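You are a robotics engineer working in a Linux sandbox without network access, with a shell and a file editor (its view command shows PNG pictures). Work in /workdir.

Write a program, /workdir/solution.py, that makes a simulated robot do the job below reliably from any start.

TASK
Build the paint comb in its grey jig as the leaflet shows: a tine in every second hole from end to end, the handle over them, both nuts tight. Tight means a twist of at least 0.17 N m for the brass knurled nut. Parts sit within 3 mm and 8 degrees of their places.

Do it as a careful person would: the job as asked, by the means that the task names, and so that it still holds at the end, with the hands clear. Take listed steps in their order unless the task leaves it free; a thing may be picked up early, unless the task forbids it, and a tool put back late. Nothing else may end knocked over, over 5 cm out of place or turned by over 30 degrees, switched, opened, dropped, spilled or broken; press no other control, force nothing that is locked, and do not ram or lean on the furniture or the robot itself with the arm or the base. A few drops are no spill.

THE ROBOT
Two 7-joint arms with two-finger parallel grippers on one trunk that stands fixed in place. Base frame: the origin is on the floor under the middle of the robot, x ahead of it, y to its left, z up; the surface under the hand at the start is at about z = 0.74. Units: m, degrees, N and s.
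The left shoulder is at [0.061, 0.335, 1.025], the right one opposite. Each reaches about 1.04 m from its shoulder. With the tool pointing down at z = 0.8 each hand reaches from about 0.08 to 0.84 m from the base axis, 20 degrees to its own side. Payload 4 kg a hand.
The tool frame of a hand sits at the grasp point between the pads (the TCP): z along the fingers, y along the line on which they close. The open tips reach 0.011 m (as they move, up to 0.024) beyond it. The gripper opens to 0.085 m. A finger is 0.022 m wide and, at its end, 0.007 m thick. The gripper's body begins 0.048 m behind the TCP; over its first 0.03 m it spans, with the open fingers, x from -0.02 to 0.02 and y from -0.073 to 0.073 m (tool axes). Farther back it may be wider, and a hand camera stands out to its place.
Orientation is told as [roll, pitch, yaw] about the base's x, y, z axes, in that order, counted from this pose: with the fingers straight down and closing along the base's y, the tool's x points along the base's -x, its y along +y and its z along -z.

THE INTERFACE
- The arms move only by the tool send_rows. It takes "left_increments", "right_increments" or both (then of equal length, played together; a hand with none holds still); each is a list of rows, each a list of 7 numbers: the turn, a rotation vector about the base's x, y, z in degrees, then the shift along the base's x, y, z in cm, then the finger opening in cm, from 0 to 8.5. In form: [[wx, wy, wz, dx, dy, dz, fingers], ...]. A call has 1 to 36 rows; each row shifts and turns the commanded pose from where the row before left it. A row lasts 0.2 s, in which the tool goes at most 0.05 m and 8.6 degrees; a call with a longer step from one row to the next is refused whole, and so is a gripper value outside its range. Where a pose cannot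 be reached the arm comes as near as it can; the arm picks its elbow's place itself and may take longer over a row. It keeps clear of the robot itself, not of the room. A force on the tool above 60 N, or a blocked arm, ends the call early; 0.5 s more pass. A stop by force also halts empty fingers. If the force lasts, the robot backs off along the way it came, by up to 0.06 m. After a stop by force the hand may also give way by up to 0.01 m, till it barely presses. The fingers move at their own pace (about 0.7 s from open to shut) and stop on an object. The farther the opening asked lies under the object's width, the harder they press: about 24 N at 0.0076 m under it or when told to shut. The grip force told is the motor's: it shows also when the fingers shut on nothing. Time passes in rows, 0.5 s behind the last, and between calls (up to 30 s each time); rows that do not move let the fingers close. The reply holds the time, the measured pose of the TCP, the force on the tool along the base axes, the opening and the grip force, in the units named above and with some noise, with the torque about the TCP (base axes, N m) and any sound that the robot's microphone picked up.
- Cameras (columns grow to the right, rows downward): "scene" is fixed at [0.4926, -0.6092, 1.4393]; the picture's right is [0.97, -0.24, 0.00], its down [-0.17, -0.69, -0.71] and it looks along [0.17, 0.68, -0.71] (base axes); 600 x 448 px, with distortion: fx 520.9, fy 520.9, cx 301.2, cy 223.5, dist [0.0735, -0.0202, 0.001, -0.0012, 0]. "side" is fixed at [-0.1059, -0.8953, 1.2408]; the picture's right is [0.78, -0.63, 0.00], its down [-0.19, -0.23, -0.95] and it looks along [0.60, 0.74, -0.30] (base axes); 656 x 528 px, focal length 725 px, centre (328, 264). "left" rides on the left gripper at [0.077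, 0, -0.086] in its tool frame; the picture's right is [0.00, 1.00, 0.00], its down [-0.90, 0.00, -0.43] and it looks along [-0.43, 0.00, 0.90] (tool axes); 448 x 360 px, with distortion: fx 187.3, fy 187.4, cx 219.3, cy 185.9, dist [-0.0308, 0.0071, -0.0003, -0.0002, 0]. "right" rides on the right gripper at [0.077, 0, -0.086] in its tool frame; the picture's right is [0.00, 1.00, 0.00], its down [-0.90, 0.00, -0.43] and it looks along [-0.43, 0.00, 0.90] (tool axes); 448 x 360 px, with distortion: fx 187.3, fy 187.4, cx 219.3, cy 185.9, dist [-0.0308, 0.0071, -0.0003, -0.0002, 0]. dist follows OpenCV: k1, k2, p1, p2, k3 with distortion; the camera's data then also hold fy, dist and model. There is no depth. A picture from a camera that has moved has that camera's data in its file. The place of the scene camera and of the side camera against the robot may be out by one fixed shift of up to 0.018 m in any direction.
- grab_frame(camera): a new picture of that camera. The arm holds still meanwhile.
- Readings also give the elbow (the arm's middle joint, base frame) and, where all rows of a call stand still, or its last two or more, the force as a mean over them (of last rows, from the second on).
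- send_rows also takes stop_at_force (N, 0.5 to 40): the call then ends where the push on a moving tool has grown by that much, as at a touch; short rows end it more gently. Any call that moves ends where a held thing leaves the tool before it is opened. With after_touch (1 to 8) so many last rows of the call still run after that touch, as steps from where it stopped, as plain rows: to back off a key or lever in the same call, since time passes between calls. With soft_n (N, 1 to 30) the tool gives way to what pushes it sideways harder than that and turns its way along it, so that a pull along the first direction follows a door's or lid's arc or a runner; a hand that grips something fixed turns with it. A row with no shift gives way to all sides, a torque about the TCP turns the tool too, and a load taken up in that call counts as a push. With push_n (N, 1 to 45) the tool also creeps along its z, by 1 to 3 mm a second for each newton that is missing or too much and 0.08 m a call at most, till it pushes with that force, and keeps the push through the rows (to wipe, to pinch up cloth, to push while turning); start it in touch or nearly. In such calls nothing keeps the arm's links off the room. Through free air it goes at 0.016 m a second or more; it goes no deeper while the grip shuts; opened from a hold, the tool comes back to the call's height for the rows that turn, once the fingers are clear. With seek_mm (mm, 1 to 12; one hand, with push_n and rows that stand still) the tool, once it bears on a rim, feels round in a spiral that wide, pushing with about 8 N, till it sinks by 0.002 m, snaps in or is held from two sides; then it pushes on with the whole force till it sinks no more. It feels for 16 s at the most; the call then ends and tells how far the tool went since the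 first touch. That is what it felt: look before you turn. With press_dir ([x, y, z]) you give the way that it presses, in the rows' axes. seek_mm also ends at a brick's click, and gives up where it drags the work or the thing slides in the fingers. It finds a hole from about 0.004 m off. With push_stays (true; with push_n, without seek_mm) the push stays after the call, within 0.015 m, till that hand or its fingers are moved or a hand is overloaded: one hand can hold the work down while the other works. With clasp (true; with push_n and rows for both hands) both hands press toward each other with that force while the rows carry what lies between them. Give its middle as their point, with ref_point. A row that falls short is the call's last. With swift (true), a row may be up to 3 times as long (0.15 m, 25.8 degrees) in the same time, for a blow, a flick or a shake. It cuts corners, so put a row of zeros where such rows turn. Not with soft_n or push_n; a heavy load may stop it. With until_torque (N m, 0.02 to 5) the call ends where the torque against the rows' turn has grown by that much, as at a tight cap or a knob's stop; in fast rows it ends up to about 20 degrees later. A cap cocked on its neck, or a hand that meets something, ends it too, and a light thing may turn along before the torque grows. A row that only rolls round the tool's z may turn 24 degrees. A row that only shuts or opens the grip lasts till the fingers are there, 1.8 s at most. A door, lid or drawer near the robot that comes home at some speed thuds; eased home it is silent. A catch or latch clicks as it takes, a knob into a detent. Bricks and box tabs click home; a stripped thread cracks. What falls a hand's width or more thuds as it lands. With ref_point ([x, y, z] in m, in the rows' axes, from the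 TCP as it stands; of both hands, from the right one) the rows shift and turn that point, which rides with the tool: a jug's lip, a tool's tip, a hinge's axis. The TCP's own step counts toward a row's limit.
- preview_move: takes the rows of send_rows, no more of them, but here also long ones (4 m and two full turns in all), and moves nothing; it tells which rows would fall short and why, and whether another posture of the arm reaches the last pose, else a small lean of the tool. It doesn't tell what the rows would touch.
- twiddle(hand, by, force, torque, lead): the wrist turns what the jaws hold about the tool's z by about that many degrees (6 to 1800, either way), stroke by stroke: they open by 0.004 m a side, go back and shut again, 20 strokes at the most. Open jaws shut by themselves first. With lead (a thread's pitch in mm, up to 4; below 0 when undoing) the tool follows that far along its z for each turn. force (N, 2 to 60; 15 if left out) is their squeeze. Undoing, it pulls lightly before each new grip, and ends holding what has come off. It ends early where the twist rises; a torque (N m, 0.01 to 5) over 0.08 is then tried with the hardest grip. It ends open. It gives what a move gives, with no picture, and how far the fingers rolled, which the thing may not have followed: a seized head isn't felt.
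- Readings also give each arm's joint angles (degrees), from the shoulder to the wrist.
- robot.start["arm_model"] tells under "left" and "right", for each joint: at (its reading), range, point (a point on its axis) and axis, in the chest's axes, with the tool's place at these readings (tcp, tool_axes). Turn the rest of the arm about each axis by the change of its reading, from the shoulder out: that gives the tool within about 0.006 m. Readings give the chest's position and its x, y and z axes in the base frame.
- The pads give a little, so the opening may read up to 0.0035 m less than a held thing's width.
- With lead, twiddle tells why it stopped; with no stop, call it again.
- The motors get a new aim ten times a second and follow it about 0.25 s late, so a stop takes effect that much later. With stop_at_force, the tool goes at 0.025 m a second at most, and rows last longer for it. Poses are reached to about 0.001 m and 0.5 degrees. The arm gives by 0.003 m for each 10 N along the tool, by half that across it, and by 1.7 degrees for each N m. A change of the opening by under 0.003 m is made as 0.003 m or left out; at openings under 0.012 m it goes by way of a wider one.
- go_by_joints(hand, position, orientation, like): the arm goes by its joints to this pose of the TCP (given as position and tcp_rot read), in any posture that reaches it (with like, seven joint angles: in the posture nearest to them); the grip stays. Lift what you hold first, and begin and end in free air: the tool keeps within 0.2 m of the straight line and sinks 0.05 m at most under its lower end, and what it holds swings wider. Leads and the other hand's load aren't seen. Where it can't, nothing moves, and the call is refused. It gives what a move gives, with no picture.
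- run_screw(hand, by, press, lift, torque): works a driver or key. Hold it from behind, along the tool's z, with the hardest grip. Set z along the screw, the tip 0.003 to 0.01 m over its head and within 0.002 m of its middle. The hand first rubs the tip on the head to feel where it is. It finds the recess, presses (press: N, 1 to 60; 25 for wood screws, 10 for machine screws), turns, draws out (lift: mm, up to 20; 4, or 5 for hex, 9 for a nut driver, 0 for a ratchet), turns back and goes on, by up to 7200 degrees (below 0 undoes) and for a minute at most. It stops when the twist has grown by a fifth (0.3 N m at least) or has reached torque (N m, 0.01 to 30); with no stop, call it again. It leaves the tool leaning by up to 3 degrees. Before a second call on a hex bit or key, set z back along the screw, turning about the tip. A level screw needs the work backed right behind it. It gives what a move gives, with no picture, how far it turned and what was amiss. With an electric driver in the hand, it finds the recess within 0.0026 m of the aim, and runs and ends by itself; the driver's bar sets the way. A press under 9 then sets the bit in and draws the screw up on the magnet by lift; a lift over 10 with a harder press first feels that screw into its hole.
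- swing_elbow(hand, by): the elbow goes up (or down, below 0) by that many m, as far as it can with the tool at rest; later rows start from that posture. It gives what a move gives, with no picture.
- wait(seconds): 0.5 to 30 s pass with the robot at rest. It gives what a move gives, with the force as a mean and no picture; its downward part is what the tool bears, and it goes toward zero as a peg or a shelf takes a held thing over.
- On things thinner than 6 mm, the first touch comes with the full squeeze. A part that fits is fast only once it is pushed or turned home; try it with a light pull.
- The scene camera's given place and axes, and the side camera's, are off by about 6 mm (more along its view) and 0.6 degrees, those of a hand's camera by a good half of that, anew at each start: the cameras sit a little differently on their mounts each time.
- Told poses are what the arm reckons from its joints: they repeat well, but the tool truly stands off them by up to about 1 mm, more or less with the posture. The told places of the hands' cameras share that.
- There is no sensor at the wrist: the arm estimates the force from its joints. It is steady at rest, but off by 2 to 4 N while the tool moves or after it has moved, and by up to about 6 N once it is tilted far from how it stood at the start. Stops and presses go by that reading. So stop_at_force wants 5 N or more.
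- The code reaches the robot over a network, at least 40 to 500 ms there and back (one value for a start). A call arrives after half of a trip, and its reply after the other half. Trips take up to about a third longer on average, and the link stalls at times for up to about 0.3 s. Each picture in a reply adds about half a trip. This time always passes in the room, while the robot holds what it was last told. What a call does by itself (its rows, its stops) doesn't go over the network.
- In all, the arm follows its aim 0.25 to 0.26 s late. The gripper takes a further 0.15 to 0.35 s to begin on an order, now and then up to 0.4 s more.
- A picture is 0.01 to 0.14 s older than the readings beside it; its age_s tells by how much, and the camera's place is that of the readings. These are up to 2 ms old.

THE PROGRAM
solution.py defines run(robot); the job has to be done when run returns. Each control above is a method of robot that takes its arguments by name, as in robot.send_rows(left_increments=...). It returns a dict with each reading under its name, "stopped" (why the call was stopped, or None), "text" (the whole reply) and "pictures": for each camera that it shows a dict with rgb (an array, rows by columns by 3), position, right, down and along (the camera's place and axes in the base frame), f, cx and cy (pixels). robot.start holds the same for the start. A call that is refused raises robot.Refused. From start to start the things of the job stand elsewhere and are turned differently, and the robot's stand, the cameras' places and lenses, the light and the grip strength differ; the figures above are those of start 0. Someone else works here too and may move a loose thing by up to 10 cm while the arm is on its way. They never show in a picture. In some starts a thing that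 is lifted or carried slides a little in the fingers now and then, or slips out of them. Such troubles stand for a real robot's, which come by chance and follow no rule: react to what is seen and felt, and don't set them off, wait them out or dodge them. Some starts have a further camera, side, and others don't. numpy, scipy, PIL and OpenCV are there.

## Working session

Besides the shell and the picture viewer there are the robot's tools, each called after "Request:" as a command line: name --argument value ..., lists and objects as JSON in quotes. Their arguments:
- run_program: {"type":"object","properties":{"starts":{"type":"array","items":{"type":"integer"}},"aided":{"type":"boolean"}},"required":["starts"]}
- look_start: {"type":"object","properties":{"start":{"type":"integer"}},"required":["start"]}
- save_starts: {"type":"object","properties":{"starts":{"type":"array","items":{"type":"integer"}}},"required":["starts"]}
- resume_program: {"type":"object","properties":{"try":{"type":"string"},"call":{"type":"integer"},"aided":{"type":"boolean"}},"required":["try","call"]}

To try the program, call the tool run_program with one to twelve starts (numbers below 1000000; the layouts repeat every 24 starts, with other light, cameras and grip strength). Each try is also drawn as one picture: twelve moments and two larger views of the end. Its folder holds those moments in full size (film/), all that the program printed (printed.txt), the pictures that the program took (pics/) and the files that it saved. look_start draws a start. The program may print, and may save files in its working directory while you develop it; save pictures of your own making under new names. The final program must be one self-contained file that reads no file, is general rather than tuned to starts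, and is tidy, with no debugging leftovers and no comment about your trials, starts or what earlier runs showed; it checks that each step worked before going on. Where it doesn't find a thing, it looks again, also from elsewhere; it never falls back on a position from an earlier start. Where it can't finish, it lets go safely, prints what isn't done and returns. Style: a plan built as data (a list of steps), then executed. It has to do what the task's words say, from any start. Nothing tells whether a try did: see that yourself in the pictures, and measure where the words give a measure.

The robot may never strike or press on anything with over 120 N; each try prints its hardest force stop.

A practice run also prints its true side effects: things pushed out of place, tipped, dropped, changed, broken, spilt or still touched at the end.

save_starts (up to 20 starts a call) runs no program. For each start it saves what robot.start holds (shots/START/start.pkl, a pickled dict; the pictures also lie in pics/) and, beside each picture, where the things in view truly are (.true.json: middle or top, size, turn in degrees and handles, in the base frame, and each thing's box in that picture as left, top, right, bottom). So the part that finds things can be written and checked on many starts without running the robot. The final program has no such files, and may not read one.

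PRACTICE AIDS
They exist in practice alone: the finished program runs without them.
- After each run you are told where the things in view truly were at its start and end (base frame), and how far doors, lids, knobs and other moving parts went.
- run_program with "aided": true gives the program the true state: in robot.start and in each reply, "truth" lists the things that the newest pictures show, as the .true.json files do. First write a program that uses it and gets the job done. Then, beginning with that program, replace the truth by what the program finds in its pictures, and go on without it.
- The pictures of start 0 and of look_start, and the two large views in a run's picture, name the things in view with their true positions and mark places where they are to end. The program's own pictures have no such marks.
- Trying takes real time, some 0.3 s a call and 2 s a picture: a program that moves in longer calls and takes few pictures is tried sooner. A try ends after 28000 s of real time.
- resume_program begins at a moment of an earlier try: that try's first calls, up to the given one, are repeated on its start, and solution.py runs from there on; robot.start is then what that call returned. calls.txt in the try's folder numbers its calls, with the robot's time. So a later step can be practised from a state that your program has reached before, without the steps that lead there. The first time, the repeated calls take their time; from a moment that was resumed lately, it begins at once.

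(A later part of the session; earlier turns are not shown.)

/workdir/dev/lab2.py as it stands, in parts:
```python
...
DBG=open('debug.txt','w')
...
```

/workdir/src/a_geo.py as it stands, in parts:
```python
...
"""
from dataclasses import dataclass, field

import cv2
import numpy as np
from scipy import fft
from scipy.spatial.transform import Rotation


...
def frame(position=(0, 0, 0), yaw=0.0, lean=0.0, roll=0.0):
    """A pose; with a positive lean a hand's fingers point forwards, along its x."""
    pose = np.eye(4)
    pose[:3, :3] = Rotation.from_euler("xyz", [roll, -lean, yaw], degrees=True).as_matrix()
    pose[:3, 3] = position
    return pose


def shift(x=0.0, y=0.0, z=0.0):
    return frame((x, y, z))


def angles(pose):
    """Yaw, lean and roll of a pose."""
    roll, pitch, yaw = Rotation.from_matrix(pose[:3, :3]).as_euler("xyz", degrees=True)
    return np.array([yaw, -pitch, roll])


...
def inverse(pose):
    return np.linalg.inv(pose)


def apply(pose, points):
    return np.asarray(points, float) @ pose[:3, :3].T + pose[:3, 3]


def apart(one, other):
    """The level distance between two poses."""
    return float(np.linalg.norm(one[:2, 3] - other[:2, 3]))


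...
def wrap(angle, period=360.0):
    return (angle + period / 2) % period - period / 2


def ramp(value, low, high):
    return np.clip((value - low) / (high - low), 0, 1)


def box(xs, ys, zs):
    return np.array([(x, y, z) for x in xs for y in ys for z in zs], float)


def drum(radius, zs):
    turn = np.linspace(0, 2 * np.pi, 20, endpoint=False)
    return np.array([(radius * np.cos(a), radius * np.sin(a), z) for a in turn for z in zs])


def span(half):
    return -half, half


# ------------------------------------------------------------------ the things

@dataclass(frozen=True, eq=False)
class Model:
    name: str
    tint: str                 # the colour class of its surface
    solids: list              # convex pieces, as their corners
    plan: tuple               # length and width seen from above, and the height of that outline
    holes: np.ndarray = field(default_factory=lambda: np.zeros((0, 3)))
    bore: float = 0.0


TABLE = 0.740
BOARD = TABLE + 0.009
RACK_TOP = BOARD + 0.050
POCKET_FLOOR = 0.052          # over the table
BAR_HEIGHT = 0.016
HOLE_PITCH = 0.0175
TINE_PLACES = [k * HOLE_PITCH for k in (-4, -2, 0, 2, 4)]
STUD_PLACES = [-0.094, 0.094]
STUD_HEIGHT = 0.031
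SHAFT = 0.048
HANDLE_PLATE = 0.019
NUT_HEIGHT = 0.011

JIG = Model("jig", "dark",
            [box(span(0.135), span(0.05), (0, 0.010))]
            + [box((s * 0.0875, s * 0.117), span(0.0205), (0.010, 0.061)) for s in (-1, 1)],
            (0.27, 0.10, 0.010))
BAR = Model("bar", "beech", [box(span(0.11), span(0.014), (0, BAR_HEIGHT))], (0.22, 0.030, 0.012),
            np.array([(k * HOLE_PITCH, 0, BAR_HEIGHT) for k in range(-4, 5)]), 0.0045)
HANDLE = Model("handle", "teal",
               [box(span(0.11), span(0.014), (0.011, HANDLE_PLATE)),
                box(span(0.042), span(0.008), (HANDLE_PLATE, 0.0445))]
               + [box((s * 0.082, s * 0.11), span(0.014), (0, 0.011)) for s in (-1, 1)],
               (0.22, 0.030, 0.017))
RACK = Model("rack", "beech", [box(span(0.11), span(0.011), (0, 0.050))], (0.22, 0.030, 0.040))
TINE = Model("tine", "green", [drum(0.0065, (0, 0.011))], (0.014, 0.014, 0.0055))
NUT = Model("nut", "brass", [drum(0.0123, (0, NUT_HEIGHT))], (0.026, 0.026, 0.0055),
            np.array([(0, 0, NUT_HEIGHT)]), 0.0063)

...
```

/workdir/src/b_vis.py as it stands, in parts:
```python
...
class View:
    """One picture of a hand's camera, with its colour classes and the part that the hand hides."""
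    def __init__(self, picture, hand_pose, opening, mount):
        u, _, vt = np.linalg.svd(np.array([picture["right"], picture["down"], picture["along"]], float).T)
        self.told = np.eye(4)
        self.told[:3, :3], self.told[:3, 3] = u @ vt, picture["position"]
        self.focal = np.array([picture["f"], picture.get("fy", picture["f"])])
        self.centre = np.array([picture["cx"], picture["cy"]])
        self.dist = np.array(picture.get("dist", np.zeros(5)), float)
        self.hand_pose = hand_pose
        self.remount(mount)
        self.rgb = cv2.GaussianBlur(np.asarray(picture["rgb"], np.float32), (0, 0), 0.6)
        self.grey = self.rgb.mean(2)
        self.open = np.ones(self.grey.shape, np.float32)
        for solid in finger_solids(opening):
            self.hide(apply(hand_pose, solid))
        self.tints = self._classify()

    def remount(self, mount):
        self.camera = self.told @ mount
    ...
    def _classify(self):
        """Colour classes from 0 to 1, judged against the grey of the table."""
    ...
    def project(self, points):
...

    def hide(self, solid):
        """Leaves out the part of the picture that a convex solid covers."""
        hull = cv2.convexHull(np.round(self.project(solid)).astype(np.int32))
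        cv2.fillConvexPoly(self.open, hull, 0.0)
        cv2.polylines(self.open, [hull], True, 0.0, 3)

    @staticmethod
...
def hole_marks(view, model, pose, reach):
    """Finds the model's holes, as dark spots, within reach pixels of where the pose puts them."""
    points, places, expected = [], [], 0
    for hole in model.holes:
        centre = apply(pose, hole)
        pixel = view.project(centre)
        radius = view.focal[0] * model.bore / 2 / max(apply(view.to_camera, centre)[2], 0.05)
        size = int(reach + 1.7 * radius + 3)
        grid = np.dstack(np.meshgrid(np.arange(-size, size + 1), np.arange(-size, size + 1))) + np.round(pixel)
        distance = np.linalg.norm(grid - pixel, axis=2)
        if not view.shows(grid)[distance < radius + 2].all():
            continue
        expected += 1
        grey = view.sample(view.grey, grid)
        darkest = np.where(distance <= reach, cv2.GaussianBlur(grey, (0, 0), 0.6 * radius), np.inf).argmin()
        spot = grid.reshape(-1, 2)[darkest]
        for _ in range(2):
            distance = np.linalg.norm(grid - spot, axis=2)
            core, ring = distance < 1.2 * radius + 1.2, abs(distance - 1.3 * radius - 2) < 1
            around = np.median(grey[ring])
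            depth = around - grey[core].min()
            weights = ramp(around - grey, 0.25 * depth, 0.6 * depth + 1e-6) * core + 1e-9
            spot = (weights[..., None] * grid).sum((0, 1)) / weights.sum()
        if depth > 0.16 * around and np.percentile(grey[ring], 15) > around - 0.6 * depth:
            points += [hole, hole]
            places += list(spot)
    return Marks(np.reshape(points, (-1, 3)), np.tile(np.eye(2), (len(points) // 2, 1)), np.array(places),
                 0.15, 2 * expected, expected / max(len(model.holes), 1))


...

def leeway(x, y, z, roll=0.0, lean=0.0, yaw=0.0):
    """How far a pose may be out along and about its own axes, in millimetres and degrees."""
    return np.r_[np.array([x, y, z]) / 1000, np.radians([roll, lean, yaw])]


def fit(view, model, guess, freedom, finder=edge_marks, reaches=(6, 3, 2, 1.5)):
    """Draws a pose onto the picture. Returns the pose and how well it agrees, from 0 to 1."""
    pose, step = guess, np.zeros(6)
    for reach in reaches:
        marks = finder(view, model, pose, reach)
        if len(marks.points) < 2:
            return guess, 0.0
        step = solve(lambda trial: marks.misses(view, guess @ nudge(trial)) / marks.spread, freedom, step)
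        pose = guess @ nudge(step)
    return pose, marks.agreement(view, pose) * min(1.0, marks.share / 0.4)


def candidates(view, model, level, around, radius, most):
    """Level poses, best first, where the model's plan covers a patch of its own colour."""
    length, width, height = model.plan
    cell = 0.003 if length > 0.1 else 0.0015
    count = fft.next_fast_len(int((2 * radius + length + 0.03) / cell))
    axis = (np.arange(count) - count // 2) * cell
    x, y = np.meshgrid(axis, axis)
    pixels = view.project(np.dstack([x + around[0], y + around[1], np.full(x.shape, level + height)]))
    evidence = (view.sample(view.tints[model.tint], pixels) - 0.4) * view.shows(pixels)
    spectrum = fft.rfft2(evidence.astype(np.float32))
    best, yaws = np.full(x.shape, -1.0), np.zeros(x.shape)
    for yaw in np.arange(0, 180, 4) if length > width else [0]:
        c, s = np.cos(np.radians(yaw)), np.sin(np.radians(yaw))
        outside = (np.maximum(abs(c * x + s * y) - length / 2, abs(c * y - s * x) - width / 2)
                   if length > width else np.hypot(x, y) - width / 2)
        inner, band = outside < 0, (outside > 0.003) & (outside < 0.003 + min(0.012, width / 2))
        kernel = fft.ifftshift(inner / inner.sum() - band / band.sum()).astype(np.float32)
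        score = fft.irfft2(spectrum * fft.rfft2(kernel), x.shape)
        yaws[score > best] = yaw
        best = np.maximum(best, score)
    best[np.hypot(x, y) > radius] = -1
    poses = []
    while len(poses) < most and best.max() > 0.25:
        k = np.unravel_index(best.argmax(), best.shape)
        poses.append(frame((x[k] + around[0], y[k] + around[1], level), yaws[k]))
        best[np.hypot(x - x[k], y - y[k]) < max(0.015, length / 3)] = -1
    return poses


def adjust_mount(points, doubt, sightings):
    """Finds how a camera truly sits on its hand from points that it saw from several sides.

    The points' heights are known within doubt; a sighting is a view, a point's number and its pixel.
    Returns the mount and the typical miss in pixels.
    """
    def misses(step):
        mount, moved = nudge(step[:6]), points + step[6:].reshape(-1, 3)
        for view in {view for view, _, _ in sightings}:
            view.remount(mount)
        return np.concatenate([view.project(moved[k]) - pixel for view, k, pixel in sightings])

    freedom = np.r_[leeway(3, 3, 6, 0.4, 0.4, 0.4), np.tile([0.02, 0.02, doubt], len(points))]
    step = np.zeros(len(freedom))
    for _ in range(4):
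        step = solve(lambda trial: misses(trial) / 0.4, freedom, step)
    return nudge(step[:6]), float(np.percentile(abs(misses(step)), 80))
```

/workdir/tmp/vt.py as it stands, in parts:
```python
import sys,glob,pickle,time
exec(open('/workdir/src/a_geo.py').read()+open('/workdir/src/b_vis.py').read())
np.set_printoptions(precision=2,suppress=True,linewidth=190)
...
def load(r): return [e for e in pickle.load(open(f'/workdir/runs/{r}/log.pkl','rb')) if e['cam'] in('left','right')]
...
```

View /workdir/tmp/a.png

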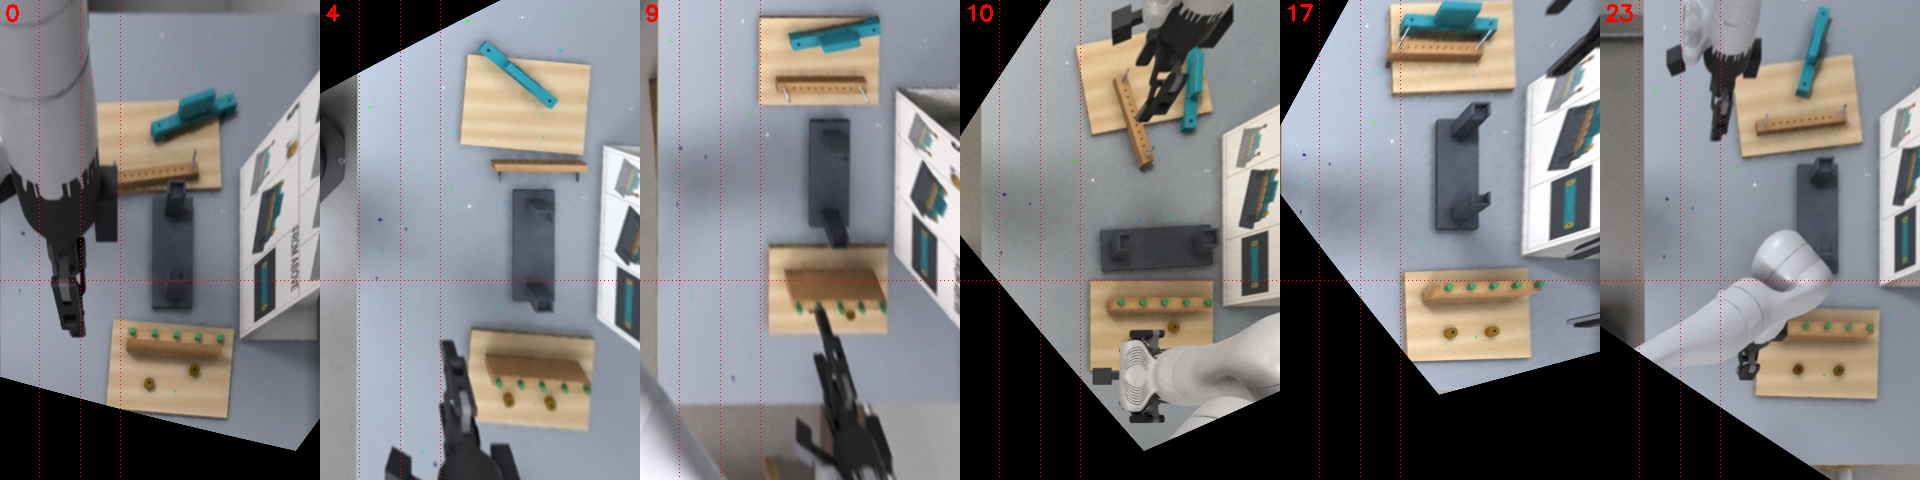

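```bash
cd /workdir; python - <<'E'
s=open('src/a_geo.py').read()
a=s.index('# ------------------------------------------------------------------ the things')
head=s[:a].replace('from scipy import fft\n','from scipy import fft\nfrom scipy.spatial import ConvexHull\n').replace('from dataclasses import dataclass, field\n','from dataclasses import dataclass, field\nfrom functools import lru_cache\n')
head=head.replace('''def angles(pose):''','''def raised(pose, height):
    return shift(z=height) @ pose


def angles(pose):''').replace('''def ramp(''','''def leeway(x, y, z, roll=0.0, lean=0.0, yaw=0.0):
    """How far a pose may be out along and about its own axes, in millimetres and degrees."""
    return np.r_[np.array([x, y, z]) / 1000, np.radians([roll, lean, yaw])]


def ramp(''').replace('''def drum(radius, zs):
    turn = np.linspace(0, 2 * np.pi, 20, endpoint=False)
    return np.array([(radius * np.cos(a), radius * np.sin(a), z) for a in turn for z in zs])''','''def drum(radius, zs, x=0.0):
    turn = np.linspace(0, 2 * np.pi, 20, endpoint=False)
    return np.array([(x + radius * np.cos(a), radius * np.sin(a), z) for a in turn for z in zs])''')
open('src/a_geo.py','w').write(head+'''# ------------------------------------------------------------------ the things

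TABLE = 0.740
BOARD = TABLE + 0.009
RACK_HEIGHT = 0.050
POCKET_FLOOR = 0.052          # over the table
POCKET_DEPTH = 0.009
BAR_HEIGHT = 0.016
HOLE_PITCH = 0.0175
STUD_PLACES = (-0.094, 0.094)
STUD_HEIGHT = 0.031
SHAFT = 0.048
HEAD_HEIGHT = 0.011
PLATE_HEIGHT = 0.019          # of the handle, where the nuts bear
NUT_HEIGHT = 0.011
THREAD_PITCH = 0.001
THREAD_LENGTH = 0.006         # from where a nut first rests down to the handle


@dataclass(frozen=True, eq=False)
class Model:
    name: str
    tint: str                 # the colour class of its surface
    solids: list              # convex pieces, as their corners
    plan: tuple               # length and width seen from above, and the height of that outline
    level: float              # the height at which it is looked for
    freedom: np.ndarray       # how far it may be from a first guess
    least_score: float
    count: int = 1
    pins: tuple = ()          # thin steel parts, which its silhouette leaves out
    holes: tuple = ()
    width: float = 0.0        # between the fingers
    hold: float = 0.0         # the height at which the fingertips end

    @property
    def is_round(self):
        return self.plan[0] == self.plan[1]

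    def placed(self, pose):
        return [apply(pose, solid) for solid in (*self.solids, *self.pins)]


JIG = Model("jig", "dark",
            [box(span(0.135), span(0.05), (0, 0.010))]
            + [box((s * 0.0875, s * 0.117), span(0.0205), (0.010, POCKET_FLOOR + POCKET_DEPTH)) for s in (-1, 1)],
            (0.27, 0.10, 0.010), TABLE, leeway(10, 10, 0, 0, 0, 4), 0.45)
BAR = Model("bar", "beech", [box(span(0.11), span(0.014), (0, BAR_HEIGHT))],
            (0.22, 0.030, 0.012), BOARD, leeway(10, 10, 5, 0, 1.5, 4), 0.55,
            pins=tuple(drum(0.003, (BAR_HEIGHT, BAR_HEIGHT + STUD_HEIGHT), x) for x in STUD_PLACES),
            holes=tuple((k * HOLE_PITCH, 0, BAR_HEIGHT) for k in range(-4, 5)), width=0.028, hold=0.004)
HANDLE = Model("handle", "teal",
               [box(span(0.11), span(0.014), (HEAD_HEIGHT, PLATE_HEIGHT)),
                box(span(0.042), span(0.008), (PLATE_HEIGHT, 0.0445))]
               + [box((s * 0.082, s * 0.11), span(0.014), (0, HEAD_HEIGHT)) for s in (-1, 1)],
               (0.22, 0.030, 0.017), BOARD, leeway(10, 10, 5, 0, 1.5, 4), 0.55, width=0.018, hold=0.023)
RACK = Model("rack", "beech", [box(span(0.11), span(0.011), (0, RACK_HEIGHT))],
             (0.22, 0.030, 0.040), BOARD, leeway(10, 10, 0, 0, 0, 4), 0.5)
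TINE = Model("tine", "green", [drum(0.0065, (0, HEAD_HEIGHT))],
             (0.014, 0.014, 0.0055), BOARD + RACK_HEIGHT, leeway(5, 5, 0), 0.7, count=5,
             pins=(drum(0.002, (-SHAFT, 0)),), width=0.013, hold=0.002)
NUT = Model("nut", "brass", [drum(0.0123, (0, NUT_HEIGHT))],
            (0.026, 0.026, 0.0055), BOARD, leeway(5, 5, 0), 0.75, count=2, width=0.0245, hold=0.002)


# ------------------------------------------------------------------ the gripper

def fingertip(opening):
    """How far the fingertips reach beyond the TCP."""
    return np.sqrt(0.0568 ** 2 - (opening / 2 - 0.00545) ** 2) - 0.032


def finger_solids(opening):
    """The fingers and their links, as convex pieces in the frame of the hand."""
    tip, half = -fingertip(opening), opening / 2
    solids = [box(span(0.02), span(0.04), (0.055, 0.08))]
    for s in (-1, 1):
        pad = box(span(0.011), (s * half, s * (half + 0.007)), (tip, tip + 0.038))
        back = box(span(0.008), (s * (half + 0.007), s * (half + 0.018)), (tip + 0.014, tip + 0.05))
        joint = box(span(0.0195), (s * (half + 0.003), s * (half + 0.016)), (tip + 0.044, tip + 0.06))
        link = box(span(0.014), (s * (half + 0.016), s * (half + 0.036)), (tip + 0.046, tip + 0.06))
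        knuckle = box(span(0.0195), (s * 0.010, s * (0.045 + half / 2)), (0.066, 0.08))
        solids += [np.vstack([pad, back]), np.vstack([joint, link, knuckle])]
    return solids


@lru_cache
def gripper_faces(opening):
    body = box(span(0.045), span(0.045), (0.08, 0.25))
    camera = box((-0.105, -0.04), span(0.045), (0.072, 0.125))
    return [np.unique(ConvexHull(solid).equations.round(6), axis=0)
            for solid in finger_solids(opening) + [body, camera]]


def clearance(hand_pose, opening, points):
    """The distance from the gripper to the nearest of the points."""
    local = apply(inverse(hand_pose), points)
    return min((local @ faces[:, :3].T + faces[:, 3]).max(1).min(initial=1.0) for faces in gripper_faces(opening))


def filling(model, pose):
    """Points that fill a thing."""
    points = []
    for solid in (*model.solids, *model.pins):
        low, high = solid.min(0), solid.max(0)
        points.append(box(*(np.linspace(a, b, int((b - a) / 0.012) + 2) for a, b in zip(low, high))))
    return apply(pose, np.vstack(points))


def grasp(model, lean):
    """The pose of a leaning hand on a thing, in the thing's frame; the pads' lower corners do the holding."""
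    along = 0.008 * np.clip(lean / 25, -1, 1)
    height = model.hold + (0.011 - abs(along)) * abs(np.sin(np.radians(lean)))
    return frame((0, 0, height), lean=lean) @ shift(along, 0, fingertip(model.width))


''')
s=open('src/b_vis.py').read()
a=s.index('def leeway('); b=s.index('def fit(')
s=s[:a]+s[b:]
s=s.replace('''        for solid in finger_solids(opening):
            self.hide(apply(hand_pose, solid))
''','''        self.hide([apply(hand_pose, solid) for solid in finger_solids(opening)])
''').replace('''    def hide(self, solid):
        """Leaves out the part of the picture that a convex solid covers."""
        hull = cv2.convexHull(np.round(self.project(solid)).astype(np.int32))
        cv2.fillConvexPoly(self.open, hull, 0.0)
        cv2.polylines(self.open, [hull], True, 0.0, 3)
''','''    def hide(self, solids):
        """Leaves out the parts of the picture that these convex solids cover."""
        for solid in solids:
            hull = cv2.convexHull(np.round(self.project(solid)).astype(np.int32))
            cv2.fillConvexPoly(self.open, hull, 0.0)
            cv2.polylines(self.open, [hull], True, 0.0, 3)
''').replace('model.bore / 2','0.0022').replace('        self.hand_pose = hand_pose\n','')
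s=s.replace('def candidates(view, model, level, around, radius, most):','def candidates(view, model, level, around, radius):').replace('len(poses) < most','len(poses) < model.count + 2')
a=s.index('def adjust_mount(')
s=s[:a]+'''def refit(view, model, guess, freedom):
    """Fits a thing by its silhouette and then, more finely, by its holes."""
    pose, score = fit(view, model, guess, freedom, reaches=(8, 4, 2, 1.5))
    if model.holes and score > 0.3:
        finer, agreement = fit(view, model, pose, freedom / 3, hole_marks, (4, 2))
        return (finer if agreement > 0.7 else pose), (score + agreement) / 2
    return pose, score


def find(view, model, around, radius, level=None, freedom=None):
    """The poses of the things of this kind within a radius of a pose, the surest first."""
    level = model.level if level is None else level
    freedom = model.freedom if freedom is None else freedom
    fits = [refit(view, model, guess, freedom) for guess in candidates(view, model, level, around[:2, 3], radius)]
    trace("find", model.name, [(brief(p), round(q, 2)) for p, q in fits if q > 0.3]) #DBG
    view.items += [(model, p, "%.2f" % q) for p, q in fits] #DBG
    poses = []
    for pose, score in sorted(fits, key=lambda entry: -entry[1]):
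        if score > model.least_score and all(apart(pose, other) > model.plan[1] * 0.8 for other in poses):
            poses.append(pose)
    return poses[:model.count]


'''+s[a:]
s=s.replace('''        self.tints = self._classify()
''','''        self.tints = self._classify()
        self.items = remember_view(picture, hand_pose, opening, mount) #DBG
''')
open('src/b_vis.py','w').write(s)
E
cat > src/c_hand.py <<'E'
# ------------------------------------------------------------------ moving

class Setback(Exception):
    """Something went wrong that another attempt may put right."""


class Hand:
    """One arm. Its aim is the commanded x, y, z, yaw, lean and roll, with the yaw not wrapped."""

    REACH = 0.718             # from the shoulder to the wrist
    WRIST = 0.3095            # from the wrist to the TCP
    CRUISE = 0.93             # a load at this height clears everything on the table
    GRID = np.array([0.001, 0.001, 0.001, 0.5, 0.5, 0.5])

    def __init__(self, robot, side):
        self.robot, self.side, self.reading = robot, side, robot.start
        self.outwards = 1 if side == "left" else -1
        self.shoulder = np.array([0.061, 0.335 * self.outwards, 1.025])
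        roll_axis = robot.start["arm_model"][side]["axis"][-1][2]
        self.winding = -np.sign(roll_axis * self.read("joint angles")[-1])
        self.opening = 0.085
        self.mount = np.eye(4)
        self.load = self.held = None          # the model in the fingers, and its pose in the hand's frame
        self.aim = np.zeros(6)
        self.resync()

    def read(self, name):
        return self.reading[f"{self.side}_{name}"]

    @property
    def pose(self):
        roll, pitch, yaw = self.read("tcp_rot")
        return frame(self.read("position"), yaw, -pitch, roll)

    def look(self):
        picture = self.robot.grab_frame(camera=self.side)["pictures"][self.side]
        return View(picture, self.pose, self.read("grip_width"), self.mount)

    # What the arm can do

    def free_yaw(self, position):
        """The yaw at which the wrist has as much room to roll one way as the other."""
        x, y = position[:2] - self.shoulder[:2]
        return np.degrees(np.arctan2(y, x)) + 180 * self.winding

    def twist(self, pose):
        return wrap(angles(pose)[0] - self.free_yaw(pose[:3, 3]) + 10 * self.winding) - 10 * self.winding

    def shortfall(self, pose):
        """The level shift that would bring a pose within reach."""
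        arm = apply(pose, (0, 0, self.WRIST)) - self.shoulder
        level = np.hypot(*arm[:2])
        excess = max(level - np.sqrt(max(self.REACH ** 2 - arm[2] ** 2, 0)), 0)
        return np.r_[-arm[:2] / level * excess, 0]

    def reaches(self, pose):
        return not self.shortfall(pose).any() and abs(self.twist(pose)) < 152

    def nearest(self, pose):
        return shift(*self.shortfall(pose)) @ pose

    # Rows and calls

    def resync(self):
        now = np.r_[self.pose[:3, 3], angles(self.pose)]
        now[3] = self.aim[3] + wrap(now[3] - self.aim[3])
        self.aim = np.round(now / self.GRID) * self.GRID

    def rows_to(self, pose, pace=0.04, keep_in_reach=False):
        goal = np.r_[pose[:3, 3], self.free_yaw(pose[:3, 3]) + self.twist(pose), angles(pose)[1:]]
        goal = np.round(goal / self.GRID) * self.GRID
        change = goal - self.aim
        distance = np.linalg.norm(change[:3])
        only_rolls = distance < 0.003 and not goal[4:].any() and not self.aim[4:].any()
        most_turn = 20 if only_rolls else 8.4
        count = int(np.ceil(max(distance / pace, np.linalg.norm(change[3:]) / most_turn) - 1e-6))
        way = [frame(point[:3], *point[3:]) for point in np.linspace(self.aim, goal, count + 1)]
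        if keep_in_reach:
            way[1:-1] = [self.nearest(point) for point in way[1:-1]]
        rows = []
        for before, after in zip(way, way[1:]):
            turn = Rotation.from_matrix(after[:3, :3] @ before[:3, :3].T).as_rotvec(degrees=True)
            step = after[:3, 3] - before[:3, 3]
            parts = int(np.ceil(max(np.linalg.norm(turn) / (most_turn + 0.1), np.linalg.norm(step) / 0.049)))
            rows += [[*(turn / parts), *(100 * step / parts), 100 * self.opening] for _ in range(parts)]
        self.aim = goal
        return rows

    def still(self, count=1):
        return [[0] * 6 + [100 * self.opening]] * count

    def send(self, rows, **options):
        """Plays rows. Returns whether they were stopped."""
        for first in range(0, len(rows), 36):
            part = [[float(value) for value in row] for row in rows[first:first + 36]]
            self.reading = self.robot.send_rows(**{f"{self.side}_increments": part}, **options)
            trace_call(self, len(part), options) #DBG
            stopped = self.reading["stopped"]
            if stopped:
                self.resync()
            if self.load and (self.read("grip_width") < self.load.width - 0.005 or "left the" in (stopped or "")):
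                name, self.load = self.load.name, None
                raise Setback(f"the {name} slipped out of the fingers")
            if stopped:
                return True
        return False

    def run(self, rows):
        if self.send(rows):
            raise Setback(f"the {self.side} arm was stopped: {self.reading['stopped']}")

    # Motions

    def move(self, pose, pace=0.04):
        """A straight move through free air that comes to rest on the pose."""
        for _ in range(3):
            self.run(self.rows_to(pose, pace) + self.still(2))
            wanted = self.aim
            self.resync()
            if np.all(abs(self.aim - wanted) < self.GRID / 2):
                return
        if np.any(abs(self.aim - wanted) > 3.5 * self.GRID):
            raise Setback(f"the {self.side} arm fell short")

    def travel(self, pose, opening=None):
        """Goes to a pose, or as near as it reaches, over the top of the things on the table."""
        way = [pose]
        if apart(self.pose, pose) > 0.02 or abs(wrap(angles(pose)[0] - self.aim[3])) > 20:
            here = frame(self.aim[:3], *self.aim[3:])
            way = [raised(end, max(self.CRUISE - end[2, 3], 0)) for end in (here, pose)] + way
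        if opening:
            self.opening = opening
        self.run(sum((self.rows_to(self.nearest(point), keep_in_reach=True) for point in way), []) + self.still(2))
        self.resync()

    def feel(self, pose, pace=0.002, force=6):
        """Moves down to a pose unless something is in the way. Returns the height left."""
        for _ in range(4):
            before = self.pose[2, 3]
            stopped = self.send(self.rows_to(pose, pace), stop_at_force=force)
            if not stopped or before - self.pose[2, 3] < 0.001:
                break
        return self.pose[2, 3] - pose[2, 3]

    def rise(self, height, pace=0.015):
        goal = frame(self.aim[:3] + (0, 0, height), *self.aim[3:])
        self.run(self.rows_to(goal, pace))

    def grip(self, opening):
        self.opening = opening
        self.run(self.still())
        return self.read("grip_width")

    def shut_on(self, model):
        """Shuts the fingers. Returns whether they stopped at the thing's width."""
        return -0.003 < self.grip(max(model.width - 0.010, 0.003)) - model.width < 0.002

    def release(self, play=0.008):
        self.load = None
        self.grip(min(self.read("grip_width") + play, 0.085))

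    def park(self):
        position = np.array([0.41, 0.48 * self.outwards, 1.02])
        self.travel(frame(position, self.free_yaw(position) + np.clip(self.twist(self.pose), -120, 120)))


E
```

```text
(no output)
```

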